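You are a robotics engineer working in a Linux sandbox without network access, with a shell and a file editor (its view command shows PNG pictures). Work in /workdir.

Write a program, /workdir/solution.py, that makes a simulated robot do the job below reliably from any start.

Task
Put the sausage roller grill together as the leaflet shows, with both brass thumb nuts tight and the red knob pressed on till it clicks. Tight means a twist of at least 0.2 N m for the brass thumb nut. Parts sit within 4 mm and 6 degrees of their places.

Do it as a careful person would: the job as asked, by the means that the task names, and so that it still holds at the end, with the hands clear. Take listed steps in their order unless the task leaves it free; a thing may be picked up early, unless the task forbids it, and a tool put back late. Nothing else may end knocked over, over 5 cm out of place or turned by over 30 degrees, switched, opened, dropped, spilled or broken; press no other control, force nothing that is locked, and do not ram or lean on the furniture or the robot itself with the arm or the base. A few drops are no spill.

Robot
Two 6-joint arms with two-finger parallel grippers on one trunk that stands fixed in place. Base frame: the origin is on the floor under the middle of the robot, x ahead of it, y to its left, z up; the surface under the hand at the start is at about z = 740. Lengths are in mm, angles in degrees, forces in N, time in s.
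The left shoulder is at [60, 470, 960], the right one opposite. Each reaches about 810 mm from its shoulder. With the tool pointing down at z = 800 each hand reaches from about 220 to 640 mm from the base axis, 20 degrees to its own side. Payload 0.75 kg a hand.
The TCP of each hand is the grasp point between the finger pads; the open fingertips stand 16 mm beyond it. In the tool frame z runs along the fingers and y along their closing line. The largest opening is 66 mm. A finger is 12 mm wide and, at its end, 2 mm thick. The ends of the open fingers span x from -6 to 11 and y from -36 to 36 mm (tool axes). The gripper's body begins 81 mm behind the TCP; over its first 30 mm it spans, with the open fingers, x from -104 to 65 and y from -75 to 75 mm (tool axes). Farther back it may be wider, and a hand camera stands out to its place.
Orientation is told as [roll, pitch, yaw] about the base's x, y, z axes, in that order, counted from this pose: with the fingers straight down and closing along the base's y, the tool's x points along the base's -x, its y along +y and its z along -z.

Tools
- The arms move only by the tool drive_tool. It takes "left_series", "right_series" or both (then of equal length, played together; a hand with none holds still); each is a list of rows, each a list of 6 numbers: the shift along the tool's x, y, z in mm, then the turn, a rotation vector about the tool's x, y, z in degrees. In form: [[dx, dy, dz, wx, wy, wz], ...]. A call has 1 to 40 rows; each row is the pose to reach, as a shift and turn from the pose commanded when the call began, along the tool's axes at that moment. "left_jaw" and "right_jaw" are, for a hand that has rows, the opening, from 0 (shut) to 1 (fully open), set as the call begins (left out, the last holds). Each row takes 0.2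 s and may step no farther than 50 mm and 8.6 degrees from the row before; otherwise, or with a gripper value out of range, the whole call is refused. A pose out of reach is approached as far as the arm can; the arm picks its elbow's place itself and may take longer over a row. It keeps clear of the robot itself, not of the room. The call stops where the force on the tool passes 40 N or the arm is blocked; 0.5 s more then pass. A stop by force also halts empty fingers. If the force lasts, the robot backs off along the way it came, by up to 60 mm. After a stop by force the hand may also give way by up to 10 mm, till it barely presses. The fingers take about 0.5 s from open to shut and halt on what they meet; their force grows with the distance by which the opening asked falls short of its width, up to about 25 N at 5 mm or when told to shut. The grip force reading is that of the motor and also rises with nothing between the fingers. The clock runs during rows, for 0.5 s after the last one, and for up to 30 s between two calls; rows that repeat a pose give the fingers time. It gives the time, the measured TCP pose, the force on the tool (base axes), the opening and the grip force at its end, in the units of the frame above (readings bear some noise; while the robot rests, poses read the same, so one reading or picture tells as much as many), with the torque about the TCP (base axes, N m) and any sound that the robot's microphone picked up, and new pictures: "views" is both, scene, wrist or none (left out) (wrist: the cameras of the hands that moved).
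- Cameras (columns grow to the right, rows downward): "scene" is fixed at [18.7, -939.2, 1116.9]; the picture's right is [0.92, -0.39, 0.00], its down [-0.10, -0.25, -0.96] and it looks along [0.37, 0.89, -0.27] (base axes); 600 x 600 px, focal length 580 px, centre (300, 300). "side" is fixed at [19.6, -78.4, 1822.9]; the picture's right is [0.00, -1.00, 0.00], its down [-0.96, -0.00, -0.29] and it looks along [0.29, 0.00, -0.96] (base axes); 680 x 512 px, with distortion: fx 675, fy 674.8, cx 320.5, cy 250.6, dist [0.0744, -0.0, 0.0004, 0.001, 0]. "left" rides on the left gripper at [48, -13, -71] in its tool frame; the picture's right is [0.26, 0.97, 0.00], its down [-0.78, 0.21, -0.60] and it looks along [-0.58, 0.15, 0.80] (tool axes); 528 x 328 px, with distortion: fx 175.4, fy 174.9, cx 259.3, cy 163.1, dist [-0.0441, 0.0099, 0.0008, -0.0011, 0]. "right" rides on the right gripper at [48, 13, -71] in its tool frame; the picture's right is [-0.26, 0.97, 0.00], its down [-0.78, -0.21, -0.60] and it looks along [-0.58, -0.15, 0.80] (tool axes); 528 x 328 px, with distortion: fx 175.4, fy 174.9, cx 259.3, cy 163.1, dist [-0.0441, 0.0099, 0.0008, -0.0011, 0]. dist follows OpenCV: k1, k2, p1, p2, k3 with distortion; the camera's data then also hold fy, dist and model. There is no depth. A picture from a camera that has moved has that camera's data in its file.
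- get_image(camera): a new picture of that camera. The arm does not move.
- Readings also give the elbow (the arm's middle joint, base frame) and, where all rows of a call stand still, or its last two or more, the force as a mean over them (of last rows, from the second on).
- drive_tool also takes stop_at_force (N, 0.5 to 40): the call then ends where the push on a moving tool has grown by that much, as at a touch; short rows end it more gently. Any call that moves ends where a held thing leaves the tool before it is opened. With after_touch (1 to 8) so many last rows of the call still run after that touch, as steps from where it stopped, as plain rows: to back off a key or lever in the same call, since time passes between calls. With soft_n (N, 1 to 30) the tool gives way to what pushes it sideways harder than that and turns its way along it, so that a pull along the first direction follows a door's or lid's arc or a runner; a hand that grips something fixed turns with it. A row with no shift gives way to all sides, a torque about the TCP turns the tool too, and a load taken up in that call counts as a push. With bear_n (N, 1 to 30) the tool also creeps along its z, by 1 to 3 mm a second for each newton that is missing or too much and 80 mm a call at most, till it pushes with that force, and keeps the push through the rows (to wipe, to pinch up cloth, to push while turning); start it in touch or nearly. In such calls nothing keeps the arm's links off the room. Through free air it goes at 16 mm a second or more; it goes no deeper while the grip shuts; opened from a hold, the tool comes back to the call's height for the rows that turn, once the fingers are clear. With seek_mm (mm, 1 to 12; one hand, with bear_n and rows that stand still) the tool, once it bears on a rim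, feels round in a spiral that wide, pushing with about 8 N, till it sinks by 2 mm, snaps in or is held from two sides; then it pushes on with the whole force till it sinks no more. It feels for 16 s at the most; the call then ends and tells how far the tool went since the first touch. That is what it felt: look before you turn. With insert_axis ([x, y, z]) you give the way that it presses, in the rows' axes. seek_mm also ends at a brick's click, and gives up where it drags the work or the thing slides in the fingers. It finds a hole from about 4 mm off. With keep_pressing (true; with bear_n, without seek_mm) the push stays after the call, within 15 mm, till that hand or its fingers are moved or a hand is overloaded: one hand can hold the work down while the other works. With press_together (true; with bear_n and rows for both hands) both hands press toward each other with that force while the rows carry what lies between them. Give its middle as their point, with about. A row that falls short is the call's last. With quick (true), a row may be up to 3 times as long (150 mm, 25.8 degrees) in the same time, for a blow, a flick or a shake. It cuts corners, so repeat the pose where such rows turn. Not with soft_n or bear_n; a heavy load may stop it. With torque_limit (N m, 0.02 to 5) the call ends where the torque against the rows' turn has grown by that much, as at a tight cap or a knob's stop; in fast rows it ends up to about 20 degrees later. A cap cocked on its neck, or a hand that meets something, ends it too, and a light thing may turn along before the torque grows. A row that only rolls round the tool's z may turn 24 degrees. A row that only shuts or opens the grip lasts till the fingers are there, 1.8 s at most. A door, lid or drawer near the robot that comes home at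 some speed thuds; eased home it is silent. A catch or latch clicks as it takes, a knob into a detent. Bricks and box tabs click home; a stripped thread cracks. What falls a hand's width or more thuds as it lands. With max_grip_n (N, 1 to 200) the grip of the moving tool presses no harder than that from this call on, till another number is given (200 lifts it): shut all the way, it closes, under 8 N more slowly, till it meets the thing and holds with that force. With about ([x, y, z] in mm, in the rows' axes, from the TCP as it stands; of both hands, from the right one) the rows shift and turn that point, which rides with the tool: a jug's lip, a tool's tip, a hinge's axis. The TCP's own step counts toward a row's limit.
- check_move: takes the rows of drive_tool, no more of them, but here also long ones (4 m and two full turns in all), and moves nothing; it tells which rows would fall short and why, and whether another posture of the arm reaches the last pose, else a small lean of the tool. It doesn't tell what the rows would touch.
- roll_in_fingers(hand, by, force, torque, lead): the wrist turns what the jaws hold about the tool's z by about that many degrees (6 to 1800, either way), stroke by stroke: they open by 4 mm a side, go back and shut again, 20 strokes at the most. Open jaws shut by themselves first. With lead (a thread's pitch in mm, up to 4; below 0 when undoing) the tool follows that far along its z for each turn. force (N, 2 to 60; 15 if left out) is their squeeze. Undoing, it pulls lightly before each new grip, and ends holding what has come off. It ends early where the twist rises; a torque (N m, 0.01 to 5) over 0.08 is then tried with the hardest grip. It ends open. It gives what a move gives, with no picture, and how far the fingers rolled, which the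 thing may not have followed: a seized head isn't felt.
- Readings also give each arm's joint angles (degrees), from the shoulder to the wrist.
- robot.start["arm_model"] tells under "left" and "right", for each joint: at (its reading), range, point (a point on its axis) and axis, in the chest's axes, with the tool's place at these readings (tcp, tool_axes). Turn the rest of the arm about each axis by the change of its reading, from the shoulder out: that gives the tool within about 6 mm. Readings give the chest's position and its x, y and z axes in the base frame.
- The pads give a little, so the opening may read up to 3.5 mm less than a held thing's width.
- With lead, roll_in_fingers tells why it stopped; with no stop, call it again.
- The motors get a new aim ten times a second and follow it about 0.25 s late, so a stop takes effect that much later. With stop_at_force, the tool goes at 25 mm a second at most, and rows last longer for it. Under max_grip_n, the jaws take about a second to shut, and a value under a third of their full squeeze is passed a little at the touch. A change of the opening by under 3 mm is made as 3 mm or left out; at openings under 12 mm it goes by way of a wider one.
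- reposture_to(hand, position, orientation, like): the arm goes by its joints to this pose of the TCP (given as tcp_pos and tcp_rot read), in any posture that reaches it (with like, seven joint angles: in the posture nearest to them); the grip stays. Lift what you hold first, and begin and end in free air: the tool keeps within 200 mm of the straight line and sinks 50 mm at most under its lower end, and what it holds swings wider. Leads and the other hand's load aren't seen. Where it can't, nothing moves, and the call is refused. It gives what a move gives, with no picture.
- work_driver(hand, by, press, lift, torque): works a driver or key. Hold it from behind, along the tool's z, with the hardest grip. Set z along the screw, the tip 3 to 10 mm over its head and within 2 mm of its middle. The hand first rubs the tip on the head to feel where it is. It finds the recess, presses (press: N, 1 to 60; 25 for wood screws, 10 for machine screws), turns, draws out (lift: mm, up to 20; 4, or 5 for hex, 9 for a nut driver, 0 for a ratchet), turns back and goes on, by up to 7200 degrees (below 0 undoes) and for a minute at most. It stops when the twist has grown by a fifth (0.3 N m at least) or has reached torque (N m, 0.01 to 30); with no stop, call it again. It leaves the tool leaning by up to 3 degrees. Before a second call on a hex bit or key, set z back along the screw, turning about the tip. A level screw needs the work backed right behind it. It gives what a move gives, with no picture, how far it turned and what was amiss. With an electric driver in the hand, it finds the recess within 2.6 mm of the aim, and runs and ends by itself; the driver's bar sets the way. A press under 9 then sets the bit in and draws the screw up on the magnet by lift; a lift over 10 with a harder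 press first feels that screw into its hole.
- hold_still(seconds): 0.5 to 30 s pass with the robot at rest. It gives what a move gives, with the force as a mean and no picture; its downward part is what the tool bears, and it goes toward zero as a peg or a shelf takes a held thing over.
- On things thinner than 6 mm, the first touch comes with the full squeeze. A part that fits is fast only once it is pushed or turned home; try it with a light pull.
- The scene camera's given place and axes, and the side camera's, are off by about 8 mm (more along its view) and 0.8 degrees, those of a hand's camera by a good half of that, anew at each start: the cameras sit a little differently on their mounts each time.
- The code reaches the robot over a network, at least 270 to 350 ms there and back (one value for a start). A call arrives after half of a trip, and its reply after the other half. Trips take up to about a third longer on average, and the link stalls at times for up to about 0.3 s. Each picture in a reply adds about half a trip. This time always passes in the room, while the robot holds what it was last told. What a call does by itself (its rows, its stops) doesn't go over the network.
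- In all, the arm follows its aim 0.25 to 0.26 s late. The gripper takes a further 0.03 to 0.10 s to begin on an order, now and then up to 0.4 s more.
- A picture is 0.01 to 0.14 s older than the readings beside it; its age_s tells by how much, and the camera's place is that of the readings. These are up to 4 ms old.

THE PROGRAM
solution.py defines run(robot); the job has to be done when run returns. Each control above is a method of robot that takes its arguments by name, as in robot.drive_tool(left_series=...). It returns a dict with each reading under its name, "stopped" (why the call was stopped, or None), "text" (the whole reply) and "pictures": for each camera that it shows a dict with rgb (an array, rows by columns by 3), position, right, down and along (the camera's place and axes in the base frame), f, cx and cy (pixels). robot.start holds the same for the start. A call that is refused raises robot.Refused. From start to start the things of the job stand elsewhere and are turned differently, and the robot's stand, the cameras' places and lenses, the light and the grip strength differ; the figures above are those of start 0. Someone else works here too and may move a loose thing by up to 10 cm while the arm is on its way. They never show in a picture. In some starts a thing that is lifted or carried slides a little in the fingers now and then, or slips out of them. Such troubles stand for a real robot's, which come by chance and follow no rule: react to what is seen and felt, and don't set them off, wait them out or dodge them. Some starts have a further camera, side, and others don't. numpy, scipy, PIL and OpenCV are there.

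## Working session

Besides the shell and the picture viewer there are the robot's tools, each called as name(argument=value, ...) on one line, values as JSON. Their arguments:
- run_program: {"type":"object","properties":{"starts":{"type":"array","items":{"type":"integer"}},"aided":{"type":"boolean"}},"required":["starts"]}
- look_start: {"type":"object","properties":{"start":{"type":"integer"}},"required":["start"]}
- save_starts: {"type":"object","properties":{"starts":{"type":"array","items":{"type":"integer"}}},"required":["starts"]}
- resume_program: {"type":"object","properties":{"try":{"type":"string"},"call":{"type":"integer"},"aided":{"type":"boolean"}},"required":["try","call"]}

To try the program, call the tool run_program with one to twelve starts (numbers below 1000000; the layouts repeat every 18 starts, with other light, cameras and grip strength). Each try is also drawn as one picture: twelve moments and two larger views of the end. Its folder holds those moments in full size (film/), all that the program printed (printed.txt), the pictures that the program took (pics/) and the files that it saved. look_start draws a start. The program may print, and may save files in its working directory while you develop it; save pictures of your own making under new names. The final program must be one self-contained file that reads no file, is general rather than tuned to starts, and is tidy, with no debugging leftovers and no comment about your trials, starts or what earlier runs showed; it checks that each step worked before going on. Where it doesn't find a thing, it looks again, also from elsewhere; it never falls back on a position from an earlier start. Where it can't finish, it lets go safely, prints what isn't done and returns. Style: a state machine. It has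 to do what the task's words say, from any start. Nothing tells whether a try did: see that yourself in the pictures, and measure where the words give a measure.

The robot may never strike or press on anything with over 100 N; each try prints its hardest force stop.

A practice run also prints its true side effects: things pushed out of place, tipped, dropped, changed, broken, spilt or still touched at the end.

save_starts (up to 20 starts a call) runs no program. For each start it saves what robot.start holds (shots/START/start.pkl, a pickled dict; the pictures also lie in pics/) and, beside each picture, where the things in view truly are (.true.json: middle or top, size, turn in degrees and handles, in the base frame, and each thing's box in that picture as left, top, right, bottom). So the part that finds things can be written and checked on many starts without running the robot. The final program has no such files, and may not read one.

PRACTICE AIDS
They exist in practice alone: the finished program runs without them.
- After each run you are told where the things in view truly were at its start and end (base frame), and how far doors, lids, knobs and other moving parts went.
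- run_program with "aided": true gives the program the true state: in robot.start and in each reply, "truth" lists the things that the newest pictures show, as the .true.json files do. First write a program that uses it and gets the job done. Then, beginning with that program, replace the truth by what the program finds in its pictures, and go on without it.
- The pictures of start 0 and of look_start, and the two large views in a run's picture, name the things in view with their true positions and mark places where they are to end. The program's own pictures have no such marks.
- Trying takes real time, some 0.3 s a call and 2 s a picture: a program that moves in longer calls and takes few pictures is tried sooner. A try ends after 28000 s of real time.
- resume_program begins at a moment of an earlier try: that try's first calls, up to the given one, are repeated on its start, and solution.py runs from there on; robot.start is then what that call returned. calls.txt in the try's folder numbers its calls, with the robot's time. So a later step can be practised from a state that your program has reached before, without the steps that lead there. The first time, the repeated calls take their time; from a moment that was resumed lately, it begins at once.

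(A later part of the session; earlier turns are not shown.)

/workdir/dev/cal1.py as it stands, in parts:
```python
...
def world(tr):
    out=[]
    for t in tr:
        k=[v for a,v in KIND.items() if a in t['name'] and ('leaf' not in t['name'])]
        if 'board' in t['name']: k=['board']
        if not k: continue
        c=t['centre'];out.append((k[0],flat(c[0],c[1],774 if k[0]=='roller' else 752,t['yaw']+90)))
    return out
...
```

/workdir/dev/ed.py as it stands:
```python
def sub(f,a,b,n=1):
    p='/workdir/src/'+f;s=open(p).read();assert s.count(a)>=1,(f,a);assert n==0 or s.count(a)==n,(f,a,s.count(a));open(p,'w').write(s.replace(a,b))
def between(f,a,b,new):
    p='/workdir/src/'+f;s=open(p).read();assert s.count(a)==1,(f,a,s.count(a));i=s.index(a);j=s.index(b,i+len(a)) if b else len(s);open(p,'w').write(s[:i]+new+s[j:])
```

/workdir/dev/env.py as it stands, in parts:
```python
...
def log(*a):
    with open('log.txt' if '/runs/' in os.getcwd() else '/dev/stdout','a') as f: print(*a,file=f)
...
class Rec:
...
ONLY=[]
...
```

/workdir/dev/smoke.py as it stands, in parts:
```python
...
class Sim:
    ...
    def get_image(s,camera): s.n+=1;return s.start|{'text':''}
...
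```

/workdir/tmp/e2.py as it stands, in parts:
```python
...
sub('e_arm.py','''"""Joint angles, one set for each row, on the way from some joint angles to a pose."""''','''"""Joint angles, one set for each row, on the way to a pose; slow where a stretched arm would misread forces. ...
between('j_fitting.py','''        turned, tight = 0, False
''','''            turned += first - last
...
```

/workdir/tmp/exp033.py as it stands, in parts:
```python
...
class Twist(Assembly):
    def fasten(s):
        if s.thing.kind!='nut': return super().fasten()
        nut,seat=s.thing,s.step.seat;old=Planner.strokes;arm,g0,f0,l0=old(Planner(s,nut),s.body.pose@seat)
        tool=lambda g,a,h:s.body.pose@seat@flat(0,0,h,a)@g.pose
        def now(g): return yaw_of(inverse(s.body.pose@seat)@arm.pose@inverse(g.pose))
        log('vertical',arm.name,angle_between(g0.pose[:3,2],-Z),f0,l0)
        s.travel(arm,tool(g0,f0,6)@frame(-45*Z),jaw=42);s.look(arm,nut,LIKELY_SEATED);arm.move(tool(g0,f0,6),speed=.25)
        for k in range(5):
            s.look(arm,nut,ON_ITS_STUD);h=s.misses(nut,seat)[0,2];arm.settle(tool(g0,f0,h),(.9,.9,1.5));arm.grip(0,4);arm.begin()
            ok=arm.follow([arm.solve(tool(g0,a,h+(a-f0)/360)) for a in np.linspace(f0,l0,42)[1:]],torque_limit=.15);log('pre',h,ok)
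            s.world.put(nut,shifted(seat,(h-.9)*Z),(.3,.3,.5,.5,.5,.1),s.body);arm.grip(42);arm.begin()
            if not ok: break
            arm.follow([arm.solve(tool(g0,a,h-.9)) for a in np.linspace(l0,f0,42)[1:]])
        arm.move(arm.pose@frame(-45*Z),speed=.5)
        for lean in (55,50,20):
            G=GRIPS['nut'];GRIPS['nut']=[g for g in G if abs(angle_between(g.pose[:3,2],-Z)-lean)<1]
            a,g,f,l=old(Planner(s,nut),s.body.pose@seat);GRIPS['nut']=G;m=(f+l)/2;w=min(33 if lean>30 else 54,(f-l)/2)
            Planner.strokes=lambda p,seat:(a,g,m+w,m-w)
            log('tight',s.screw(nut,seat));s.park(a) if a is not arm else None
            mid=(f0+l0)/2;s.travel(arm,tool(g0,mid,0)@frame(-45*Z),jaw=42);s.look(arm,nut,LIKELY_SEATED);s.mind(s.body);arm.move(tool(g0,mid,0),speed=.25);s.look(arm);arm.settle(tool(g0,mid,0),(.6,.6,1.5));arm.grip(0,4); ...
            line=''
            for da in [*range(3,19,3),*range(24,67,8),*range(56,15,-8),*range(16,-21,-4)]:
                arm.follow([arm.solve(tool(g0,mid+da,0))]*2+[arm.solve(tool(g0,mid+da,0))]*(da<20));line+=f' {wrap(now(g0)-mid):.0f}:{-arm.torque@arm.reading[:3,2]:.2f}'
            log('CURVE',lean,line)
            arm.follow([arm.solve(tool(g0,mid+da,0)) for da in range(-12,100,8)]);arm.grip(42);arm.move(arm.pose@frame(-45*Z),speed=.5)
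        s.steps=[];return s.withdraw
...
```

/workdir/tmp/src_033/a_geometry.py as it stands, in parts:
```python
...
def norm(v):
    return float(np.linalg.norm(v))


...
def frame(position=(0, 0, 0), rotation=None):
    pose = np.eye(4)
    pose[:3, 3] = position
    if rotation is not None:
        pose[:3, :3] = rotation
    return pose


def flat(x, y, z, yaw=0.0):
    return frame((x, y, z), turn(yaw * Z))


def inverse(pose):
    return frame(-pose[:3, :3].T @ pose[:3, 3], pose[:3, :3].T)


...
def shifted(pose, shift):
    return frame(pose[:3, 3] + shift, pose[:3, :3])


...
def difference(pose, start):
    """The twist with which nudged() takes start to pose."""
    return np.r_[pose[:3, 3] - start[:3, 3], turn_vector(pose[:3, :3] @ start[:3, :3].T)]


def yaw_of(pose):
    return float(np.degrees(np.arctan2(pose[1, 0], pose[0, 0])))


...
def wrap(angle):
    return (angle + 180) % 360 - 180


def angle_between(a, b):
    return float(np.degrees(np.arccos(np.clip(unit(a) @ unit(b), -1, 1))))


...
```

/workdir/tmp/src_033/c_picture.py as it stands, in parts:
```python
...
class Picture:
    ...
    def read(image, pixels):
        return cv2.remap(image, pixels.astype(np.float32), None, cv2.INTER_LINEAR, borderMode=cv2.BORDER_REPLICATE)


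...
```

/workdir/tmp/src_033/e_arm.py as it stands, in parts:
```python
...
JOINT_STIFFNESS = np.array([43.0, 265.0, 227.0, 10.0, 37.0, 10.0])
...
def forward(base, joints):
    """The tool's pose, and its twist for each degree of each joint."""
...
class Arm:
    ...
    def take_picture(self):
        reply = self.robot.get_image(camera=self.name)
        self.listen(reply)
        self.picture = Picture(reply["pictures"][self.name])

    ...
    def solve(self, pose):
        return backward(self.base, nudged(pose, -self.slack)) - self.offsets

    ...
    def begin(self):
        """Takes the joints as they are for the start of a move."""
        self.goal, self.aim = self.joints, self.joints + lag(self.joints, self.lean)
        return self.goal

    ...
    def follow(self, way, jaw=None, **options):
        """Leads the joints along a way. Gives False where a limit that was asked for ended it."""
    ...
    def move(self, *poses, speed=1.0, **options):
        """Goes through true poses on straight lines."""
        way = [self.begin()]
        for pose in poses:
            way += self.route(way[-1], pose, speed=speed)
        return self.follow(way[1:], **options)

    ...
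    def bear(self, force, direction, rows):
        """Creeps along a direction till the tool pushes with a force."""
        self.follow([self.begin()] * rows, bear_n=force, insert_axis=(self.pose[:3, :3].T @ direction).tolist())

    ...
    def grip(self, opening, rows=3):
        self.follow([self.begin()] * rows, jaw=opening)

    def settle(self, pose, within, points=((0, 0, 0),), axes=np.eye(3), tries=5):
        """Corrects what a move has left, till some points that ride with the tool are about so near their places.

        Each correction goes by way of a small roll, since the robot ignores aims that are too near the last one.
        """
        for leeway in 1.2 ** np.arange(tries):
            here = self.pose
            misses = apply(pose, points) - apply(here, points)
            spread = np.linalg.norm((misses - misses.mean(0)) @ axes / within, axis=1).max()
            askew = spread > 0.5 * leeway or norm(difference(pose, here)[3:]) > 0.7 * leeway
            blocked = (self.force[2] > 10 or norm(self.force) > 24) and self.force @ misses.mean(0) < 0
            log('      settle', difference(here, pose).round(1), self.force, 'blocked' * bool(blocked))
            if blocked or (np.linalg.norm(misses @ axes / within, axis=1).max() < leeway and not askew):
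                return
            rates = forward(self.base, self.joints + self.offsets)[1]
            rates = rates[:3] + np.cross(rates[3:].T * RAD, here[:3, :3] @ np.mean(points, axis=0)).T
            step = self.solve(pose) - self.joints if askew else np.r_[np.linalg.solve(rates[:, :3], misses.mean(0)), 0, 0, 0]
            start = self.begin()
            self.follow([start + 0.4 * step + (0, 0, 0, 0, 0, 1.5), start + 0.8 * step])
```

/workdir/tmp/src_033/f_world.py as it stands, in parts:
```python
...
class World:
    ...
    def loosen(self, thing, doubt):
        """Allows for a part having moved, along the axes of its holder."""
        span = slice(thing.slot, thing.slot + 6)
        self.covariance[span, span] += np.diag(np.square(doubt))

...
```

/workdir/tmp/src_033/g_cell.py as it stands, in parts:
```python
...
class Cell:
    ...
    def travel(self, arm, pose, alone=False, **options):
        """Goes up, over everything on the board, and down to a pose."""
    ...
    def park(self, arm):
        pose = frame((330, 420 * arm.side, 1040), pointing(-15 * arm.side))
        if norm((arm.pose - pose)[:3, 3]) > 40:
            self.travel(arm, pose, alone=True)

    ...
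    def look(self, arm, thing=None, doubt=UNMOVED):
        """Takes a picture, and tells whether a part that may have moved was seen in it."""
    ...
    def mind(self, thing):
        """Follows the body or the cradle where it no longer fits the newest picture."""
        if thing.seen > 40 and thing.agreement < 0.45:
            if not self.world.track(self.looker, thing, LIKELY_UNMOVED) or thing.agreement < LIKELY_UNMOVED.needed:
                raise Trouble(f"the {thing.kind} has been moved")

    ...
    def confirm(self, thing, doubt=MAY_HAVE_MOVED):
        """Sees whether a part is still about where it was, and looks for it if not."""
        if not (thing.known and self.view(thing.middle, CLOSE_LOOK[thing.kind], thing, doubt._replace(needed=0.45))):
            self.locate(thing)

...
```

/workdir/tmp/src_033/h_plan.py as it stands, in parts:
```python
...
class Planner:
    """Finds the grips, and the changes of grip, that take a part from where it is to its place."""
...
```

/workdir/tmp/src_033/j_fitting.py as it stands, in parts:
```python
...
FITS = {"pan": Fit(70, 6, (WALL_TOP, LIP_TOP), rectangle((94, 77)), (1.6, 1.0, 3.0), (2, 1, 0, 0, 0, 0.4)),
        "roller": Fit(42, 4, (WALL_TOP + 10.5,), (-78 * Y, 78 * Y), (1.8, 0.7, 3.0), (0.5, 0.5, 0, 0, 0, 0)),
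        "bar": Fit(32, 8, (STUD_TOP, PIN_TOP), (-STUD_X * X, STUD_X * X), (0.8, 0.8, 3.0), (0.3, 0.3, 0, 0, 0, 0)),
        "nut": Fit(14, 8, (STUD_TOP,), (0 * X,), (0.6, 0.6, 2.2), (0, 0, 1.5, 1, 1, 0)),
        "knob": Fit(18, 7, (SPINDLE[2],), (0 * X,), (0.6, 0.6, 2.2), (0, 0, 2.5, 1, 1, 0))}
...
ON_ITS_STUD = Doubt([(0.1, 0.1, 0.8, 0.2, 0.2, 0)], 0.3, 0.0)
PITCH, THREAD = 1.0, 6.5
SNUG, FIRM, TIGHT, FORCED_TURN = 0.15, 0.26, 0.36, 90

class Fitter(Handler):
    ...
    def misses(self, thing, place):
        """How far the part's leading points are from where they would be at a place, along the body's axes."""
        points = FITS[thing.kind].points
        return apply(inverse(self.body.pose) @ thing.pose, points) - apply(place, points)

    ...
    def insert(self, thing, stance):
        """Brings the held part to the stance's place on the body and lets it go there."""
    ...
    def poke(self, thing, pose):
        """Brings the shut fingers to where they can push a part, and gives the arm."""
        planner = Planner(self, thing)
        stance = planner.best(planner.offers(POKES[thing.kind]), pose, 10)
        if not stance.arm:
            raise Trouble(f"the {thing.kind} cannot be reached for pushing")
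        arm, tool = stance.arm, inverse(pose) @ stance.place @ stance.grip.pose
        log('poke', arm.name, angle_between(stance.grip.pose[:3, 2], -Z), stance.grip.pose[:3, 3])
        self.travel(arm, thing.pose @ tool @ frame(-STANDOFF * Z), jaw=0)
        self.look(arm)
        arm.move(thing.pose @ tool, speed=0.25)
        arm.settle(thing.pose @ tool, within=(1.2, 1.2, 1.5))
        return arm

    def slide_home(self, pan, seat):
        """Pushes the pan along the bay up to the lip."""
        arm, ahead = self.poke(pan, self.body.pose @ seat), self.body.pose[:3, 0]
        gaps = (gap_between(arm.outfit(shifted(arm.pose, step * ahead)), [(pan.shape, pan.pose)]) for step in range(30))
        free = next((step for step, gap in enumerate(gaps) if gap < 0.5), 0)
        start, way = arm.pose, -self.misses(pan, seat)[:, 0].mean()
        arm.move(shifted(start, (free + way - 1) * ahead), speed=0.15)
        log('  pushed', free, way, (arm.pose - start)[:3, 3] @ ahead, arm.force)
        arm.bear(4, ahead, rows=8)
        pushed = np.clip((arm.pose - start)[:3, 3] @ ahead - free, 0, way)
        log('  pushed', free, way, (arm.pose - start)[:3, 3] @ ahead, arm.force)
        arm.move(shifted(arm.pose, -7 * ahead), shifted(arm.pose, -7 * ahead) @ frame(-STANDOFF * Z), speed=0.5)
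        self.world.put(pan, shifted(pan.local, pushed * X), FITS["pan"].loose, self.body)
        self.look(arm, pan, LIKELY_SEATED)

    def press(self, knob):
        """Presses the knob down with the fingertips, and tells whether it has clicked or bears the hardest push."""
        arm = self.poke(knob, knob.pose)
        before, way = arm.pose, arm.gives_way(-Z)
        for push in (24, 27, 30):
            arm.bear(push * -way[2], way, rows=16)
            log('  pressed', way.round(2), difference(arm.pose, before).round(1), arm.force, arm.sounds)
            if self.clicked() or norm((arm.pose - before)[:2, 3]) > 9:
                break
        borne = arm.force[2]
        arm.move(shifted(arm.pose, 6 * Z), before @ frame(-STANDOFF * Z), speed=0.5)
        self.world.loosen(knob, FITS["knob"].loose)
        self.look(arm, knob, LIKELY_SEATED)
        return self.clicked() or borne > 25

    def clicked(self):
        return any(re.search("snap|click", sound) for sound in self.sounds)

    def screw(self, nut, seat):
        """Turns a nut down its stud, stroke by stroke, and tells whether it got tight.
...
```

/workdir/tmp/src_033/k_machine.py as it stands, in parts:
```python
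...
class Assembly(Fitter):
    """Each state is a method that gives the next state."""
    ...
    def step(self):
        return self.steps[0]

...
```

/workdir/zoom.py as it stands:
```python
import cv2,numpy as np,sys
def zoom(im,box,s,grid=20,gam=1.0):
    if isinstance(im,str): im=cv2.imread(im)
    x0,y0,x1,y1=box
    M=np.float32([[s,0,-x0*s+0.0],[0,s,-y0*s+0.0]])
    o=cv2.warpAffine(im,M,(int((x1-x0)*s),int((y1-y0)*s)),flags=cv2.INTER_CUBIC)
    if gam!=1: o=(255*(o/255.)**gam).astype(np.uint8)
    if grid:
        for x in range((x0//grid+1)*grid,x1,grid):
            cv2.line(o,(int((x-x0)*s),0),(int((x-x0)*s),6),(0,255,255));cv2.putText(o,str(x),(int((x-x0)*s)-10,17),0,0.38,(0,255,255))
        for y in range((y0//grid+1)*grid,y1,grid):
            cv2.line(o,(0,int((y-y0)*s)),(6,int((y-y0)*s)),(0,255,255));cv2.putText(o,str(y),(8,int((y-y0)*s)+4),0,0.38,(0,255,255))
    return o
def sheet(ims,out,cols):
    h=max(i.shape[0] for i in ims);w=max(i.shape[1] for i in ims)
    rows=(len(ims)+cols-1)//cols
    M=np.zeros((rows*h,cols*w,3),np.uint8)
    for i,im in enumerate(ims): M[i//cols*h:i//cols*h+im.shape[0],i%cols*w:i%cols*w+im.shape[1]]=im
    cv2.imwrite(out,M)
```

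```bash
cd /workdir/dev; export OMP_NUM_THREADS=1; python - <<'E'
from ed import *
between('e_arm.py','    def bear(self, force, direction, rows):','    def grip(self, opening, rows=3):','''    def push(self, force):
        """Pushes with the fingertips, by aiming each soft joint as far off as the force bends it, and lets off again.

        Gives the pose that the tool got to.
        """
        start = self.begin()
        bend = force @ self.rates(TIP) / JOINT_STIFFNESS / (1000 * RAD ** 2)
        self.follow([start + share * bend for share in (*np.linspace(0.1, 1, 10), 1, 1, 1)])
        log('    push', force.round(1), bend.round(1), 'q', (self.joints - start).round(1), self.force)
        reached = self.pose
        self.follow([start + share * bend for share in (0.75, 0.5, 0.25, 0)])
        return reached

''') if 0 else None
E
cat ed.py
```

```text
def sub(f,a,b,n=1):
    p='/workdir/src/'+f;s=open(p).read();assert s.count(a)>=1,(f,a);assert n==0 or s.count(a)==n,(f,a,s.count(a));open(p,'w').write(s.replace(a,b))
def between(f,a,b,new):
    p='/workdir/src/'+f;s=open(p).read();assert s.count(a)==1,(f,a,s.count(a));i=s.index(a);j=s.index(b,i+len(a)) if b else len(s);open(p,'w').write(s[:i]+new+s[j:])
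```

```bash
cd /workdir/dev; export OMP_NUM_THREADS=1; grep -n "PAD_MIDDLE\b.*=\|FINGERTIP.*=" ../src/*.py | head; python - <<'E'
from ed import *
between('e_arm.py','    def bear(self, force, direction, rows):','    def grip(self, opening, rows=3):','''    def rates(self, point):
        """How far a point that rides with the tool shifts for each degree of each joint."""
        pose, rates = forward(self.base, self.joints + self.offsets)
        return rates[:3] + np.cross(rates[3:].T * RAD, pose[:3, :3] @ point).T

    def push(self, force):
        """Pushes with the fingertips, by aiming each soft joint as far off as the force bends it, and lets off again.

        Gives the pose that the tool got to.
        """
        start = self.begin()
        bend = force @ self.rates(np.array([PAD_MIDDLE, 0, FINGERTIP])) / JOINT_STIFFNESS / (1000 * RAD ** 2)
        self.follow([start + share * bend for share in (*np.linspace(0.1, 1, 10), 1, 1, 1)])
        log('    push', force.round(1), bend.round(1), 'q', (self.joints - start).round(1), self.force)
        reached = self.pose
        self.follow([start + share * bend for share in (0.75, 0.5, 0.25, 0)])
        log('    let off', (self.joints - start).round(1), self.force)
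        return reached

''')
sub('e_arm.py','''            rates = forward(self.base, self.joints + self.offsets)[1]
            rates = rates[:3] + np.cross(rates[3:].T * RAD, here[:3, :3] @ np.mean(points, axis=0)).T
''','''            rates = self.rates(np.mean(points, axis=0))
''')
between('j_fitting.py','        arm.bear(4, ahead, rows=8)','        arm.move(shifted(arm.pose, -7','''        pushed = np.clip((arm.push(PAN_PUSH * ahead) - start)[:3, 3] @ ahead - free, 0, way)
        log('  pushed', free, way, pushed)
''')
between('j_fitting.py','    def press(self, knob):','    def clicked(self):','''    def press(self, knob):
        """Presses the knob down with the fingertips, harder each time, and tells whether it has clicked."""
        arm = self.poke(knob, knob.pose)
        before = arm.pose
        for push in KNOB_PUSHES:
            reached = arm.push(-push * Z)
            log('  pressed', difference(reached, before).round(1), arm.sounds)
            if self.clicked() or norm((reached - before)[:2, 3]) > 9:
                break
        arm.move(shifted(arm.pose, 6 * Z), before @ frame(-STANDOFF * Z), speed=0.5)
        self.world.loosen(knob, FITS["knob"].loose)
        self.look(arm, knob, LIKELY_SEATED)
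        return self.clicked()

''')
sub('j_fitting.py','PITCH, THREAD = 1.0, 6.5\n','PAN_PUSH, KNOB_PUSHES = 6, (10, 13, 16, 19, 22, 25, 28)\nPITCH, THREAD = 1.0, 6.5\n')
sub('j_fitting.py','''        log('poke', arm.name''','''        self.attempt = arm, stance.place @ stance.grip.pose
        log('poke', arm.name''')
sub('j_fitting.py','''        self.travel(arm, thing.pose @ tool @ frame(-STANDOFF * Z), jaw=0)
        self.look(arm)
''','''        self.travel(arm, thing.pose @ tool @ frame(-STANDOFF * Z), jaw=0)
        self.look(arm)
        self.mind(self.body)
''') if 0 else None
E
cat > /workdir/solution.py <<'E'
import sys;sys.path.insert(0,'/workdir/dev')
from env import *
import env
def nut_angle(arm):
    arm.take_picture.__self__
    r=arm.robot.get_image(camera=arm.name)
    n=[t for t in r['truth'] if 'nut' in str(t.get('name',''))] if isinstance(r['truth'],list) else r['truth']
    return n
class Twist(Assembly):
    def truth(s,arm):
        r=arm.robot.get_image(camera=arm.name)
        try:
            T=r['truth'];T=T['things'] if isinstance(T,dict) and 'things' in T else T
            n=[t for t in T if 'nut' in str(t) and (t.get('middle') or [0,0,0])[2]>850]
            return [t[k] for t in n[:1] for k in t if 'turn' in k]
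        except Exception as e:
            log('truth?',repr(e),str(r.get('truth'))[:600]);return None
    def fasten(s):
        if s.thing.kind!='nut': return super().fasten()
        nut,seat=s.thing,s.step.seat;old=Planner.strokes;arm,g0,f0,l0=old(Planner(s,nut),s.body.pose@seat)
        tool=lambda g,a,h:s.body.pose@seat@flat(0,0,h,a)@g.pose
        def now(g): return yaw_of(inverse(s.body.pose@seat)@arm.pose@inverse(g.pose))
        log('vertical',arm.name,angle_between(g0.pose[:3,2],-Z),f0,l0)
        s.travel(arm,tool(g0,f0,6)@frame(-45*Z),jaw=42);s.look(arm,nut,LIKELY_SEATED);arm.move(tool(g0,f0,6),speed=.25)
        log('truth',str(arm.robot.get_image(camera=arm.name).get('truth'))[:900])
        for k in range(6):
            s.look(arm,nut,ON_ITS_STUD);h=s.misses(nut,seat)[0,2]
            if h<1.3: break
            arm.settle(tool(g0,f0,h),(.9,.9,1.5));arm.grip(0,4);arm.begin()
            ok=arm.follow([arm.solve(tool(g0,a,h+(a-f0)/360)) for a in np.linspace(f0,l0,42)[1:]],torque_limit=.15);log('pre',h,ok)
            s.world.put(nut,shifted(seat,(h-.9)*Z),(.3,.3,.5,.5,.5,.1),s.body);arm.grip(42);arm.begin()
            if not ok: break
            arm.follow([arm.solve(tool(g0,a,h-.9)) for a in np.linspace(l0,f0,42)[1:]])
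        arm.move(arm.pose@frame(-45*Z),speed=.5)
        for lean in s.leans:
          try:
            G=GRIPS['nut'];GRIPS['nut']=[g for g in G if abs(angle_between(g.pose[:3,2],-Z)-lean)<1]
            try: a,g,f,l=old(Planner(s,nut),s.body.pose@seat)
            finally: GRIPS['nut']=G
            m=(f+l)/2;w=min(33 if lean>30 else 54,(f-l)/2)
            Planner.strokes=lambda p,seat:(a,g,m+w,m-w)
            log('tight',lean,s.screw(nut,seat));s.park(a) if a is not arm else None
            mid=(f0+l0)/2;s.travel(arm,tool(g0,mid,0)@frame(-45*Z),jaw=42);s.look(arm,nut,LIKELY_SEATED);s.mind(s.body);log('angle',s.truth(arm));arm.move(tool(g0,mid,0),speed=.25);s.look(arm);arm.settle(tool(g0,mid,0),(.6,.6,1.5));arm.grip(0,4);arm.begin()
            for name,das in (('on',range(0,-19,-2)),('back',range(-10,91,6)),('again',[*range(80,20,-8),*range(20,-21,-3)]),('undo',range(-12,121,12))):
                line=''
                for da in das:
                    arm.follow([arm.solve(tool(g0,mid+da,0))]*3);line+=f' {wrap(now(g0)-mid):.0f}:{-arm.torque@arm.reading[:3,2]:.2f}:{s.truth(arm)}'
                log('CURVE',lean,name,line)
          except Trouble as t: log('TROUBLE',t)
          arm.grip(42);arm.move(arm.pose@frame(-45*Z),speed=.5);s.confirm(s.body)
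        s.steps=[];return s.withdraw
def run(robot):
    robot=Rec(robot);env.save=lambda *a:None;n=int(os.getcwd().split('start')[-1])
    if n in (34,18,21):
        if n==18: env.ONLY[:]=['pan','bar 2','knob'];return Assembly(robot).run()
        env.ONLY[:]=['bar 1','nut 1'];T=Twist(robot);T.leans=(55,20) if n==34 else (20,50);return T.run()
    env.ONLY[:]=['pan','bar 1','bar 2','knob'] if n in (64,63) else ['bar 1','bar 2','knob'];Assembly(robot).run()
E
cd /workdir; python - <<'E'
import json,glob
f=glob.glob('/workdir/shots/0/pics/*right*.true.json') or glob.glob('/workdir/shots/0/**/*.true.json',recursive=True)
print(open(f[0]).read()[:700])
E
```

```text
../src/d_parts.py:15:FINGERTIP, PAD_MIDDLE = 16.0, 3.0
../src/h_plan.py:11:def grips_at(kind, point, closing, width, depth, leans, cost=0.0, pad=PAD_MIDDLE, signs=(1,)):
{"time_s": 0.0, "things": [{"name": "roller grill body", "centre": [412.0, -67.0, 818.0], "size": [247.0, 200.0, 132.0], "yaw": 167.0, "tilt": 0, "foot_top_z": [752.0, 884.0], "box": [256, 19, 413, 187]}, {"name": "grease pan", "centre": [448.0, -295.0, 762.0], "size": [155.0, 214.0, 20.0], "yaw": -90.0, "tilt": 0, "foot_top_z": [752.0, 772.0], "box": [161, 90, 254, 179]}, {"name": "steel roller", "centre": [295.0, 215.0, 774.0], "size": [188.0, 25.0, 25.0], "yaw": -90.0, "tilt": 11, "foot_top_z": [759.0, 789.0], "box": [444, -5, 474, -1]}, {"name": "steel roller", "centre": [353.0, 215.0, 774.0], "size": [188.0, 25.0, 25.0], "yaw": -90.0, "tilt": 11, "foot_top_z": [759.0, 789.0], "box": [42
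```

```bash
cd /workdir; python - <<'E'
s=open('solution.py').read()
a=s.index('def nut_angle');b=s.index('class Twist');s=s[:a]+s[b:]
s=s.replace("""            n=[t for t in T if 'nut' in str(t) and (t.get('middle') or [0,0,0])[2]>850]
            return [t[k] for t in n[:1] for k in t if 'turn' in k]
""","""            if isinstance(T,dict): T=T.get(arm.name) or list(T.values())[0];T=T['things'] if isinstance(T,dict) else T
            n=[t for t in T if 'nut' in t['name'] and t['centre'][2]>850]
            return round(n[0]['yaw']) if n else None
""")
open('solution.py','w').write(s)
E
cp solution.py tmp/exp034.py; cd dev; export OMP_NUM_THREADS=1; cat smoke.py | head -40; python -c "
import env,numpy as np
print('ok')"
```

```text
# exercises the code paths with a perfect kinematic robot whose pictures always "fit" (no vision)
from t7 import *
import env
env.save=lambda *a:None
quiet='-v' not in sys.argv
if quiet: env.log=lambda *a:None
class Sim:
    Refused=type('Refused',(Exception,),{})
    def __init__(s,start): s.start=start;s.r=dict(start);s.r['text']='';s.r['stopped']=None;s.n=0;s.turns=0
    def get_image(s,camera): s.n+=1;return s.start|{'text':''}
    def drive_tool(s,**k):
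        s.n+=1;h='left' if 'left_series' in k else 'right';arm=getattr(s.A,h);r=dict(s.r);r['stopped']=None
        rows=k[h+'_series'];assert 0<len(rows)<=40
        T=forward(arm.shoulder,arm.aim-lag(arm.goal,arm.lean))[0]
        r[h+'_tcp_pos']=T[:3,3];r[h+'_tcp_rot']=Rotation.from_matrix(T[:3,:3]@DOWN.T).as_euler('xyz',degrees=True)
        if h+'_jaw' in k:
            w=k[h+'_jaw']*66;t=s.A.thing
            if w==0 and t and t.shape.gap_to_box(apply(inverse(t.pose)@arm.pose,12*Z))<6 and arm.opening>5:
                w={'pan':26 if arm.opening>20 else 2.5,'roller':24,'bar':15,'nut':25,'knob':34}[t.kind]
            r[h+'_gripper_width']=w
        r[h+'_ft_torque']=[0,0,0];r['text']='heard: snap' if k.get('bear_n',0)>20 else ''
        if 'torque_limit' in k:
            s.turns+=1
            if s.turns%8==0: r['stopped']='torque'
        elif s.turns and s.turns%8==0: r[h+'_ft_torque']=[0,0,.5]
        if s.turns and s.turns%8==0 and 'torque_limit' in k: s.A.world.put(s.A.thing,s.A.step.seat,np.ones(6),s.A.body)
        s.r=r;return r
for n in [int(a) for a in sys.argv[1:] if a!='-v']:
    C=fake(n);R=Sim(C.left.robot.start);A=Assembly(R);R.A=A
    for a,b in zip(A.world.things,C.world.things): A.world.put(a,b.pose,np.ones(6))
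    for a in A.world.all('roller'): A.world.attach(a,A.cradle)
    A.survey=lambda:None
    def look(arm,thing=None,doubt=None): A.looker=arm;arm.take_picture();return True
    A.look=look;t0=time.time();A.run();print(n,'calls',R.n,round(time.time()-t0))
ok
```

run_program(starts=[34,21,64,50,63,18], aided=true)

```text
start 34: the program ran to its end; ended at 672 s after 380 calls; force stops 0; side effects: none; picture: runs/034_start34/film.png
truly, at the start (base frame, mm): roller grill body middle [534.0, -161.0, 818.0], turned -93.0 degrees; grease pan middle [548.0, -395.0, 762.0], turned -90.0 degrees; steel roller middle [395.0, 115.0, 774.0], turned -90.0 degrees; steel roller middle [453.0, 115.0, 774.0], turned -90.0 degrees; steel roller middle [511.0, 115.0, 774.0], turned -90.0 degrees; steel roller middle [569.0, 115.0, 774.0], turned -90.0 degrees; steel roller middle [627.0, 115.0, 774.0], turned -90.0 degrees; black keeper bar middle [550.0, -512.0, 757.0], turned -90.0 degrees; black keeper bar middle [550.0, -562.0, 757.0], turned -90.0 degrees; brass thumb nut middle [341.0, -169.0, 752.0], turned -151.0 degrees; brass thumb nut middle [376.0, -427.0, 760.0], turned -146.0 degrees; red heat knob middle [365.0, -501.0, 763.0], turned 44.0 degrees; blue prep board middle [510.0, -160.0, 746.0], turned -90.0 degrees; roller cradle middle [510.0, 115.0, 764.0], turned -90.0 degrees
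truly, at the end (base frame, mm): roller grill body middle [534.0, -162.0, 818.0], turned -93.0 degrees; grease pan middle [548.0, -395.0, 762.0], turned -90.0 degrees; steel roller middle [395.0, 115.0, 774.0], turned -90.0 degrees; steel roller middle [453.0, 115.0, 774.0], turned -90.0 degrees; steel roller middle [511.0, 115.0, 774.0], turned -90.0 degrees; steel roller middle [569.0, 115.0, 774.0], turned -90.0 degrees; steel roller middle [627.0, 115.0, 774.0], turned -90.0 degrees; black keeper bar middle [532.0, -215.0, 865.0], turned -93.0 degrees; black keeper bar middle [550.0, -562.0, 757.0], turned -90.0 degrees; brass thumb nut middle [441.0, -209.0, 879.0], turned 129.0 degrees; brass thumb nut middle [376.0, -427.0, 760.0], turned -146.0 degrees; red heat knob middle [365.0, -501.0, 763.0], turned 44.0 degrees; blue prep board middle [510.0, -160.0, 746.0], turned -90.0 degrees; roller cradle middle [510.0, 115.0, 764.0], turned -90.0 degrees
Done: bar 1
The grill is put together.

start 21: the program ran to its end; ended at 706 s after 411 calls; force stops 0; side effects: none; picture: runs/034_start21/film.png
truly, at the start (base frame, mm): roller grill body middle [466.0, -63.0, 818.0], turned -91.0 degrees; grease pan middle [490.0, -298.0, 762.0], turned -91.0 degrees; steel roller middle [345.0, 215.0, 774.0], turned -91.0 degrees; steel roller middle [403.0, 214.0, 774.0], turned -91.0 degrees; steel roller middle [461.0, 213.0, 774.0], turned -91.0 degrees; steel roller middle [519.0, 212.0, 774.0], turned -91.0 degrees; steel roller middle [577.0, 211.0, 774.0], turned -91.0 degrees; black keeper bar middle [450.0, -419.0, 757.0], turned 87.0 degrees; black keeper bar middle [489.0, -465.0, 757.0], turned -91.0 degrees; brass thumb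 nut middle [282.0, -82.0, 753.0], turned 88.0 degrees; brass thumb nut middle [333.0, -320.0, 760.0], turned -91.0 degrees; red heat knob middle [331.0, -369.0, 763.0], turned -16.0 degrees; roller cradle middle [460.0, 213.0, 764.0], turned -91.0 degrees; blue prep board middle [456.0, -62.0, 746.0], turned -91.0 degrees
truly, at the end (base frame, mm): roller grill body middle [469.0, -55.0, 818.0], turned -93.0 degrees; grease pan middle [491.0, -296.0, 762.0], turned -91.0 degrees; steel roller middle [347.0, 217.0, 774.0], turned -91.0 degrees; steel roller middle [405.0, 216.0, 774.0], turned -91.0 degrees; steel roller middle [463.0, 215.0, 774.0], turned -91.0 degrees; steel roller middle [521.0, 214.0, 774.0], turned -91.0 degrees; steel roller middle [579.0, 213.0, 774.0], turned -91.0 degrees; black keeper bar middle [467.0, -107.0, 865.0], turned 87.0 degrees; black keeper bar middle [490.0, -463.0, 757.0], turned -91.0 degrees; brass thumb nut middle [377.0, -104.0, 879.0], turned 140.0 degrees; brass thumb nut middle [335.0, -318.0, 760.0], turned -91.0 degrees; red heat knob middle [332.0, -367.0, 763.0], turned -16.0 degrees; roller cradle middle [462.0, 215.0, 764.0], turned -91.0 degrees
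Done: bar 1
The grill is put together.

start 64: the program ran to its end; ended at 452 s after 214 calls; force stops 0; side effects: none; picture: runs/034_start64/film.png
truly, at the start (base frame, mm): roller grill body middle [533.0, -95.0, 818.0], turned 80.0 degrees; grease pan middle [549.0, -346.0, 762.0], turned -90.0 degrees; steel roller middle [392.0, 163.0, 774.0], turned -90.0 degrees; steel roller middle [450.0, 163.0, 774.0], turned -90.0 degrees; steel roller middle [508.0, 164.0, 774.0], turned -90.0 degrees; steel roller middle [566.0, 164.0, 774.0], turned -90.0 degrees; steel roller middle [624.0, 165.0, 774.0], turned -90.0 degrees; black keeper bar middle [552.0, -463.0, 757.0], turned -90.0 degrees; black keeper bar middle [553.0, -513.0, 757.0], turned -90.0 degrees; brass thumb nut middle [381.0, 9.0, 760.0], turned 5.0 degrees; brass thumb nut middle [405.0, -506.0, 760.0], turned -64.0 degrees; red heat knob middle [390.0, -377.0, 763.0], turned 43.0 degrees; blue prep board middle [509.0, -111.0, 746.0], turned -90.0 degrees; roller cradle middle [507.0, 164.0, 764.0], turned -90.0 degrees
truly, at the end (base frame, mm): roller grill body middle [533.0, -95.0, 818.0], turned 80.0 degrees; grease pan middle [541.0, -129.0, 808.0], turned 79.0 degrees; steel roller middle [392.0, 163.0, 774.0], turned -90.0 degrees; steel roller middle [450.0, 163.0, 774.0], turned -90.0 degrees; steel roller middle [508.0, 164.0, 774.0], turned -90.0 degrees; steel roller middle [566.0, 164.0, 774.0], turned -90.0 degrees; steel roller middle [624.0, 165.0, 774.0], turned -90.0 degrees; black keeper bar middle [543.0, -43.0, 865.0], turned -100.0 degrees; black keeper bar middle [511.0, -211.0, 865.0], turned -100.0 degrees; brass thumb nut middle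 [381.0, 9.0, 760.0], turned 5.0 degrees; brass thumb nut middle [405.0, -506.0, 760.0], turned -64.0 degrees; red heat knob middle [594.0, -10.0, 826.0], turned 74.0 degrees; roller cradle middle [507.0, 164.0, 764.0], turned -90.0 degrees
Done: the pan
Done: bar 1
Done: bar 2
Done: the knob
The grill is put together.

start 50: the program ran to its end; ended at 304 s after 149 calls; force stops 0; side effects: none; picture: runs/034_start50/film.png
truly, at the start (base frame, mm): roller grill body middle [478.0, -78.0, 818.0], turned 11.0 degrees; grease pan middle [498.0, -345.0, 762.0], turned -90.0 degrees; steel roller middle [345.0, 165.0, 774.0], turned -90.0 degrees; steel roller middle [403.0, 165.0, 774.0], turned -90.0 degrees; steel roller middle [461.0, 165.0, 774.0], turned -90.0 degrees; steel roller middle [519.0, 165.0, 774.0], turned -90.0 degrees; steel roller middle [577.0, 165.0, 774.0], turned -90.0 degrees; black keeper bar middle [500.0, -462.0, 757.0], turned -90.0 degrees; black keeper bar middle [500.0, -512.0, 757.0], turned -90.0 degrees; brass thumb nut middle [306.0, -284.0, 760.0], turned 27.0 degrees; brass thumb nut middle [342.0, -370.0, 760.0], turned -90.0 degrees; red heat knob middle [345.0, -445.0, 763.0], turned -90.0 degrees; blue prep board middle [460.0, -110.0, 746.0], turned -90.0 degrees; roller cradle middle [460.0, 165.0, 764.0], turned -90.0 degrees
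truly, at the end (base frame, mm): roller grill body middle [478.0, -78.0, 818.0], turned 11.0 degrees; grease pan middle [498.0, -345.0, 762.0], turned -90.0 degrees; steel roller middle [345.0, 165.0, 774.0], turned -90.0 degrees; steel roller middle [403.0, 165.0, 774.0], turned -90.0 degrees; steel roller middle [461.0, 165.0, 774.0], turned -90.0 degrees; steel roller middle [519.0, 165.0, 774.0], turned -90.0 degrees; steel roller middle [577.0, 165.0, 774.0], turned -90.0 degrees; black keeper bar middle [528.0, -68.0, 865.0], turned 11.0 degrees; black keeper bar middle [363.0, -99.0, 865.0], turned 11.0 degrees; brass thumb nut middle [306.0, -284.0, 760.0], turned 27.0 degrees; brass thumb nut middle [342.0, -370.0, 760.0], turned -90.0 degrees; red heat knob middle [579.0, -104.0, 826.0], turned -117.0 degrees; roller cradle middle [460.0, 165.0, 764.0], turned -90.0 degrees; blue prep board middle [460.0, -110.0, 746.0], turned -90.0 degrees
Done: bar 1
Done: bar 2
Trouble in fetch: the knob is no longer between the fingers
Done: the knob
The grill is put together.

start 63: the program ran to its end; ended at 370 s after 187 calls; force stops 0; side effects: none; picture: runs/034_start63/film.png
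truly, at the start (base frame, mm): roller grill body middle [520.0, -11.0, 818.0], turned -90.0 degrees; grease pan middle [548.0, -245.0, 762.0], turned -90.0 degrees; steel roller middle [395.0, 265.0, 774.0], turned -90.0 degrees; steel roller middle [453.0, 265.0, 774.0], turned -90.0 degrees; steel roller middle [511.0, 265.0, 774.0], turned -90.0 degrees; steel roller middle [569.0, 265.0, 774.0], turned -90.0 degrees; steel roller middle [627.0, 265.0, 774.0], turned -90.0 degrees; black keeper bar middle [550.0, -362.0, 757.0], turned -90.0 degrees; black keeper bar middle [550.0, -412.0, 757.0], turned -90.0 degrees; brass thumb nut middle [377.0, -103.0, 760.0], turned -84.0 degrees; brass thumb nut middle [374.0, -342.0, 760.0], turned -152.0 degrees; red heat knob middle [407.0, -406.0, 763.0], turned -86.0 degrees; blue prep board middle [510.0, -10.0, 746.0], turned -90.0 degrees; roller cradle middle [510.0, 265.0, 764.0], turned -90.0 degrees
truly, at the end (base frame, mm): roller grill body middle [520.0, -11.0, 818.0], turned -90.0 degrees; grease pan middle [507.0, 21.0, 808.0], turned -90.0 degrees; steel roller middle [395.0, 265.0, 774.0], turned -90.0 degrees; steel roller middle [453.0, 265.0, 774.0], turned -90.0 degrees; steel roller middle [511.0, 265.0, 774.0], turned -90.0 degrees; steel roller middle [569.0, 265.0, 774.0], turned -90.0 degrees; steel roller middle [627.0, 265.0, 774.0], turned -90.0 degrees; black keeper bar middle [521.0, -62.0, 865.0], turned -90.0 degrees; black keeper bar middle [521.0, 106.0, 865.0], turned 90.0 degrees; brass thumb nut middle [377.0, -103.0, 760.0], turned -84.0 degrees; brass thumb nut middle [374.0, -342.0, 760.0], turned -152.0 degrees; red heat knob middle [475.0, -105.0, 826.0], turned -27.0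 degrees; roller cradle middle [510.0, 265.0, 764.0], turned -90.0 degrees
Done: the pan
Done: bar 1
Trouble in fetch: the bar has been moved
Done: bar 2
Done: the knob
The grill is put together.

start 18: the program ran to its end; ended at 268 s after 126 calls; force stops 0; side effects: none; picture: runs/034_start18/film.png
truly, at the start (base frame, mm): roller grill body middle [412.0, -67.0, 818.0], turned 167.0 degrees; grease pan middle [448.0, -295.0, 762.0], turned -90.0 degrees; steel roller middle [295.0, 215.0, 774.0], turned -90.0 degrees; steel roller middle [353.0, 215.0, 774.0], turned -90.0 degrees; steel roller middle [411.0, 215.0, 774.0], turned -90.0 degrees; steel roller middle [469.0, 215.0, 774.0], turned -90.0 degrees; steel roller middle [527.0, 215.0, 774.0], turned -90.0 degrees; black keeper bar middle [450.0, -412.0, 757.0], turned -90.0 degrees; black keeper bar middle [450.0, -462.0, 757.0], turned -90.0 degrees; brass thumb nut middle [266.0, -227.0, 760.0], turned -48.0 degrees; brass thumb nut middle [272.0, -346.0, 760.0], turned 149.0 degrees; red heat knob middle [293.0, -439.0, 763.0], turned -131.0 degrees; blue prep board middle [410.0, -60.0, 746.0], turned -90.0 degrees; roller cradle middle [410.0, 215.0, 764.0], turned -90.0 degrees; roller grill leaflet middle [692.0, -14.0, 873.0], turned -88.0 degrees
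truly, at the end (base frame, mm): roller grill body middle [412.0, -67.0, 818.0], turned 167.0 degrees; grease pan middle [448.0, -62.0, 808.0], turned 167.0 degrees; steel roller middle [295.0, 215.0, 774.0], turned -90.0 degrees; steel roller middle [353.0, 215.0, 774.0], turned -90.0 degrees; steel roller middle [411.0, 215.0, 774.0], turned -90.0 degrees; steel roller middle [469.0, 215.0, 774.0], turned -90.0 degrees; steel roller middle [527.0, 215.0, 774.0], turned -90.0 degrees; black keeper bar middle [528.0, -92.0, 865.0], turned 167.0 degrees; black keeper bar middle [450.0, -462.0, 757.0], turned -90.0 degrees; brass thumb nut middle [266.0, -227.0, 760.0], turned -49.0 degrees; brass thumb nut middle [272.0, -346.0, 760.0], turned 149.0 degrees; red heat knob middle [330.0, -2.0, 826.0], turned -135.0 degrees; roller cradle middle [410.0, 215.0, 764.0], turned -90.0 degrees
Done: the pan
Done: bar 2
Done: the knob
The grill is put together.
```

```bash
cd /workdir; for n in 64 50 63 18; do echo "--- $n"; grep -E "poke|push|pressed|let off|HEARD|stopped" runs/034_start$n/log.txt | cut -c1-150; done
```

```text
--- 64
poke right 0.0 [80. -4. 24.]
  pushed 7 42.45442971049556 44.89757823143545 [5.2 3.2 0.3]
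    push [-5.9  1.   0. ] [3.4 0.1 0.3 5.5 1.2 0.1] q [-0.7 -0.1  0.2  3.2  0.6 -0.5] [ 8.8 -8.7  0.5]
    let off [ 0.5  0.  -0.1  0.1  0.5 -0.5] [-1.2 -1.2 -2.9]
  pushed 7 42.45442971049556 42.45442971049556
poke left 48.0 [-11.89  -4.    35.21]
    push [ -0.  -0. -10.] [ 0.1  1.5  1.1 -2.6  2.  -0.1] q [ 0.2  0.1 -0.7 -2.7  1.3  0.8] [ 2.6 -2.9 14.4]
    let off [ 0.1  0.1 -0.7 -0.8  0.4  1. ] [-0.6 -0.3 -1.7]
  pressed [-1.1  0.8 -0.9 -0.7  1.8  1. ] []
HEARD ['snap']
    push [ -0.  -0. -13.] [ 0.1  2.   1.4 -3.4  2.6 -0.2] q [ 0.1  0.1 -0.2 -2.5  1.2  0.1] [ 5.8 -5.1 17. ]
    let off [-0.1  0.1 -0.2  0.4  0.1 -0.4] [ 2.3 -1.8 -2.1]
  pressed [-1.3  0.9 -1.5 -0.8  2.2  1.1] ['snap']
--- 50
poke right 23.99999999999999 [-2.85 -0.   40.74]
HEARD ['snap']
    push [ -0.  -0. -10.] [-0.   1.4  0.9  2.2  1.1 -0. ] q [-0.4  0.1 -0.2  1.5  0.6 -0.1] [11.   6.9 15.6]
    let off [ 0.2 -0.1  0.2  0.1 -0.   0.1] [ 7.4  6.3 -1.1]
  pressed [-1.6 -1.3 -1.9  0.7  1.3 -0.8] ['snap']
--- 63
poke left 5.9999999999999645 [-127.19   -2.81   25.21]
  pushed 2 36.793683885718565 33.086785618808854 [-9.6  9.2  2.3]
    push [ 6. -0.  0.] [ 3.6 -0.1 -0.3  5.5 -1.2  0.1] q [-0.8  0.  -0.3  3.5 -0.1 -0.8] [-13.3  -2.3  -1.5]
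    let off [ 0.2  0.2 -0.2  0.6  0.1 -0.5] [0.5 0.4 1.9]
  pushed 2 36.793683885718565 35.31154490569651
poke right 5.9999999999999645 [ 2.31 -0.   40.83]
HEARD ['snap']
    push [ -0.  -0. -10.] [-0.   1.2  0.8 -0.1  0.3 -0. ] q [-0.1  0.2 -0.   0.2  0.2 -0.1] [ 4.   3.4 15.5]
    let off [-0.1  0.2 -0.3  0.2  0.2  0. ] [ 0.3  0.  -3.6]
  pressed [-0.8 -0.5 -1.8 -0.1  0.4 -0.1] ['snap']
--- 18
poke left 11.999999999999988 [-128.4     1.6    25.24]
  pushed 4 42.84907482205112 43.63714020610876 [-8.   8.7  3.3]
    push [-1.3 -5.9 -0. ] [-4.  -0.1 -0.2 -5.6 -1.  -0.1] q [ 0.9 -0.1  0.2 -3.6 -0.1  1.3] [ 8.9  9.7 -1.5]
    let off [-0.2  0.   0.2 -0.  -0.3  0.4] [-1.8  0.9  1.1]
  pushed 4 42.84907482205112 41.257397059818764
poke right 0.0 [ 4.   0.  40.5]
    push [ -0.  -0. -10.] [-0.   1.2  0.7  0.1 -0.   0. ] q [ 0.  -0.1  0.5  0.2 -0.5 -0.6] [-2.2 -4.1 15. ]
    let off [ 0.  -0.2  0.4 -0.1 -0.3 -0.3] [ 3.2  3.7 -2.1]
  pressed [-0.9 -0.1 -1.3  0.2  0.1  0.5] []
HEARD ['snap']
    push [ -0.  -0. -13.] [-0.   1.5  0.9  0.1 -0.   0. ] q [-0.2  0.1  0.1  0.3 -0.2 -0.1] [ 3.2  5.5 16.7]
    let off [-0.  -0.   0.   0.   0.4  0.3] [-0.8 -1.1 -3.5]
  pressed [-0.  -0.7 -1.8  0.2  0.1  0.2] ['snap']
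```

```bash
cd /workdir; for n in 34 21; do echo "--- $n"; grep -E "vertical|^pre|strokes|forced|^tight|CURVE|TROUBLE|angle|truth\?" runs/034_start$n/log.txt | cut -c1-400; done
```

```text
--- 34
vertical right 0.0 204.0 -126.0
pre 5.279414514625614 True
pre 4.132850946875578 True
pre 3.166623794240877 True
pre 2.2155231144826075 True
pre 1.383439170058864 True
strokes right 54.99999999999999 -219.0 -285.0
    forced 45 [ 2.7  7.4  0.3  0.5 -1.2 -0. ] [15.5  9.6 -1. ] [ 0.23 -0.23  0.26] 24.8
    forced 52 [ 2.4  2.9  1.  -0.1 -1.  -0. ] [6.8 2.2 0.4] [ 0.11 -0.04  0.42] 26.0
    forced 97 [ 0.7  6.8 -0.6  1.  -0.8 -0. ] [10.6  6.4 -0.4] [ 0.15 -0.1   0.25] 25.3
tight 55 True
angle 127
CURVE 55 on  0:0.01:127 -1:0.21:127 -3:0.17:127 -6:0.11:127 -8:0.09:127 -10:-0.00:127 -12:0.10:127 -13:0.16:127 -15:0.24:127 -16:0.29:127
CURVE 55 back  -12:-0.24:127 -6:-0.29:127 1:-0.17:127 7:-0.18:127 13:-0.10:127 18:-0.27:127 24:-0.31:127 31:-0.30:127 37:-0.14:127 44:-0.06:127 48:-0.29:127 54:-0.33:128 60:-0.26:128 67:-0.22:128 74:-0.13:128 79:-0.31:128 84:-0.31:128
CURVE 55 again  80:0.02:128 74:0.30:128 66:0.25:128 57:0.16:128 49:0.17:128 42:0.26:128 34:0.23:128 25:0.14:128 20:0.05:128 18:0.16:128 16:0.22:128 13:0.37:128 9:0.25:128 7:0.22:128 3:0.21:128 0:0.23:128 -3:0.10:128 -6:0.09:128 -10:0.06:128 -12:0.12:128 -15:0.25:128 -17:0.39:128
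CURVE 55 undo  -13:-0.15:128 -2:-0.31:128 11:-0.13:128 21:-0.38:128 35:-0.14:128 47:-0.21:128 59:-0.28:128 71:-0.14:129 82:-0.36:129 95:-0.27:129 107:-0.18:129 119:-0.27:129
strokes right 19.999999999999993 -207.0 -315.0
TROUBLE stopped in row 6 (right hand): the held thing left the tool; the commanded pose is now the measured one
--- 21
vertical right 0.0 216.0 -114.0
pre 5.893675221325566 True
pre 4.99392642060991 True
pre 4.108750180570155 True
pre 3.0625075571908837 True
pre 2.1713750816209085 True
strokes right 19.999999999999993 -198.0 -306.0
    forced 45 [ 0.3 -0.4 -1.3 -0.   0.7  0. ] [5.3 4.1 4. ] [-0.19  0.06  0.24] 25.3
    forced 90 [  6.2 -12.1  -3.8  -0.8   0.5  -0. ] [ 2.8 -9.1  4.5] [-0.17  0.13  0.15] 17.9
    forced 135 [  2.9 -16.6  -6.6  -1.4   1.5  -0. ] [  1.4 -10.1   0.2] [ 0.05 -0.34 -0.06] 0.0
tight 20 True
angle 119
CURVE 20 on  -0:-0.05:119 -2:-0.00:119 -3:0.09:119 -5:0.16:119 -6:0.22:119 -8:0.28:119 -10:0.40:118 -11:0.41:118 -13:0.37:118 -15:0.34:118
CURVE 20 back  -10:-0.09:118 -5:-0.26:118 -0:-0.37:118 6:-0.37:119 12:-0.32:119 20:-0.03:119 25:-0.14:119 30:-0.32:119 36:-0.35:120 43:-0.16:120 48:-0.22:120 54:-0.20:121 59:-0.35:121 66:-0.26:121 73:-0.10:122 78:-0.24:122 82:-0.48:122
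TROUBLE stopped in row 3 (right hand): the held thing left the tool; the commanded pose is now the measured one
strokes right 50.0 24.0 -42.0
    forced 45 [-6.2  3.3  1.  -0.3 -0.1  0. ] [-1.3 -6.2  0.2] [ 0.08 -0.02  0.19] 24.8
    forced 90 [-6.7  3.  -1.2 -0.3  0.1  0. ] [-1.3 -4.1 -1.9] [0.05 0.   0.15] 24.8
    forced 135 [-6.8  3.4  0.2 -0.3  0.1  0. ] [-2.2 -5.3 -0.8] [0.06 0.   0.19] 24.7
tight 50 True
angle 123
CURVE 50 on  -0:-0.03:123 -1:0.13:123 -2:0.24:123 -4:0.34:123 -6:0.37:123 -8:0.37:122 -10:0.35:122 -12:0.32:122 -14:0.27:122 -16:0.34:122
CURVE 50 back  -10:-0.06:122 -5:-0.17:122 0:-0.24:122 6:-0.31:122 12:-0.29:123 19:-0.17:123 24:-0.29:123 29:-0.35:124 33:-0.62:125 40:-0.56:131 47:-0.41:138 54:-0.18:139 61:-0.11:139 65:-0.30:143 72:-0.22:150 78:-0.14:156 84:-0.15:162
TROUBLE stopped in row 3 (right hand): the held thing left the tool; the commanded pose is now the measured one
```

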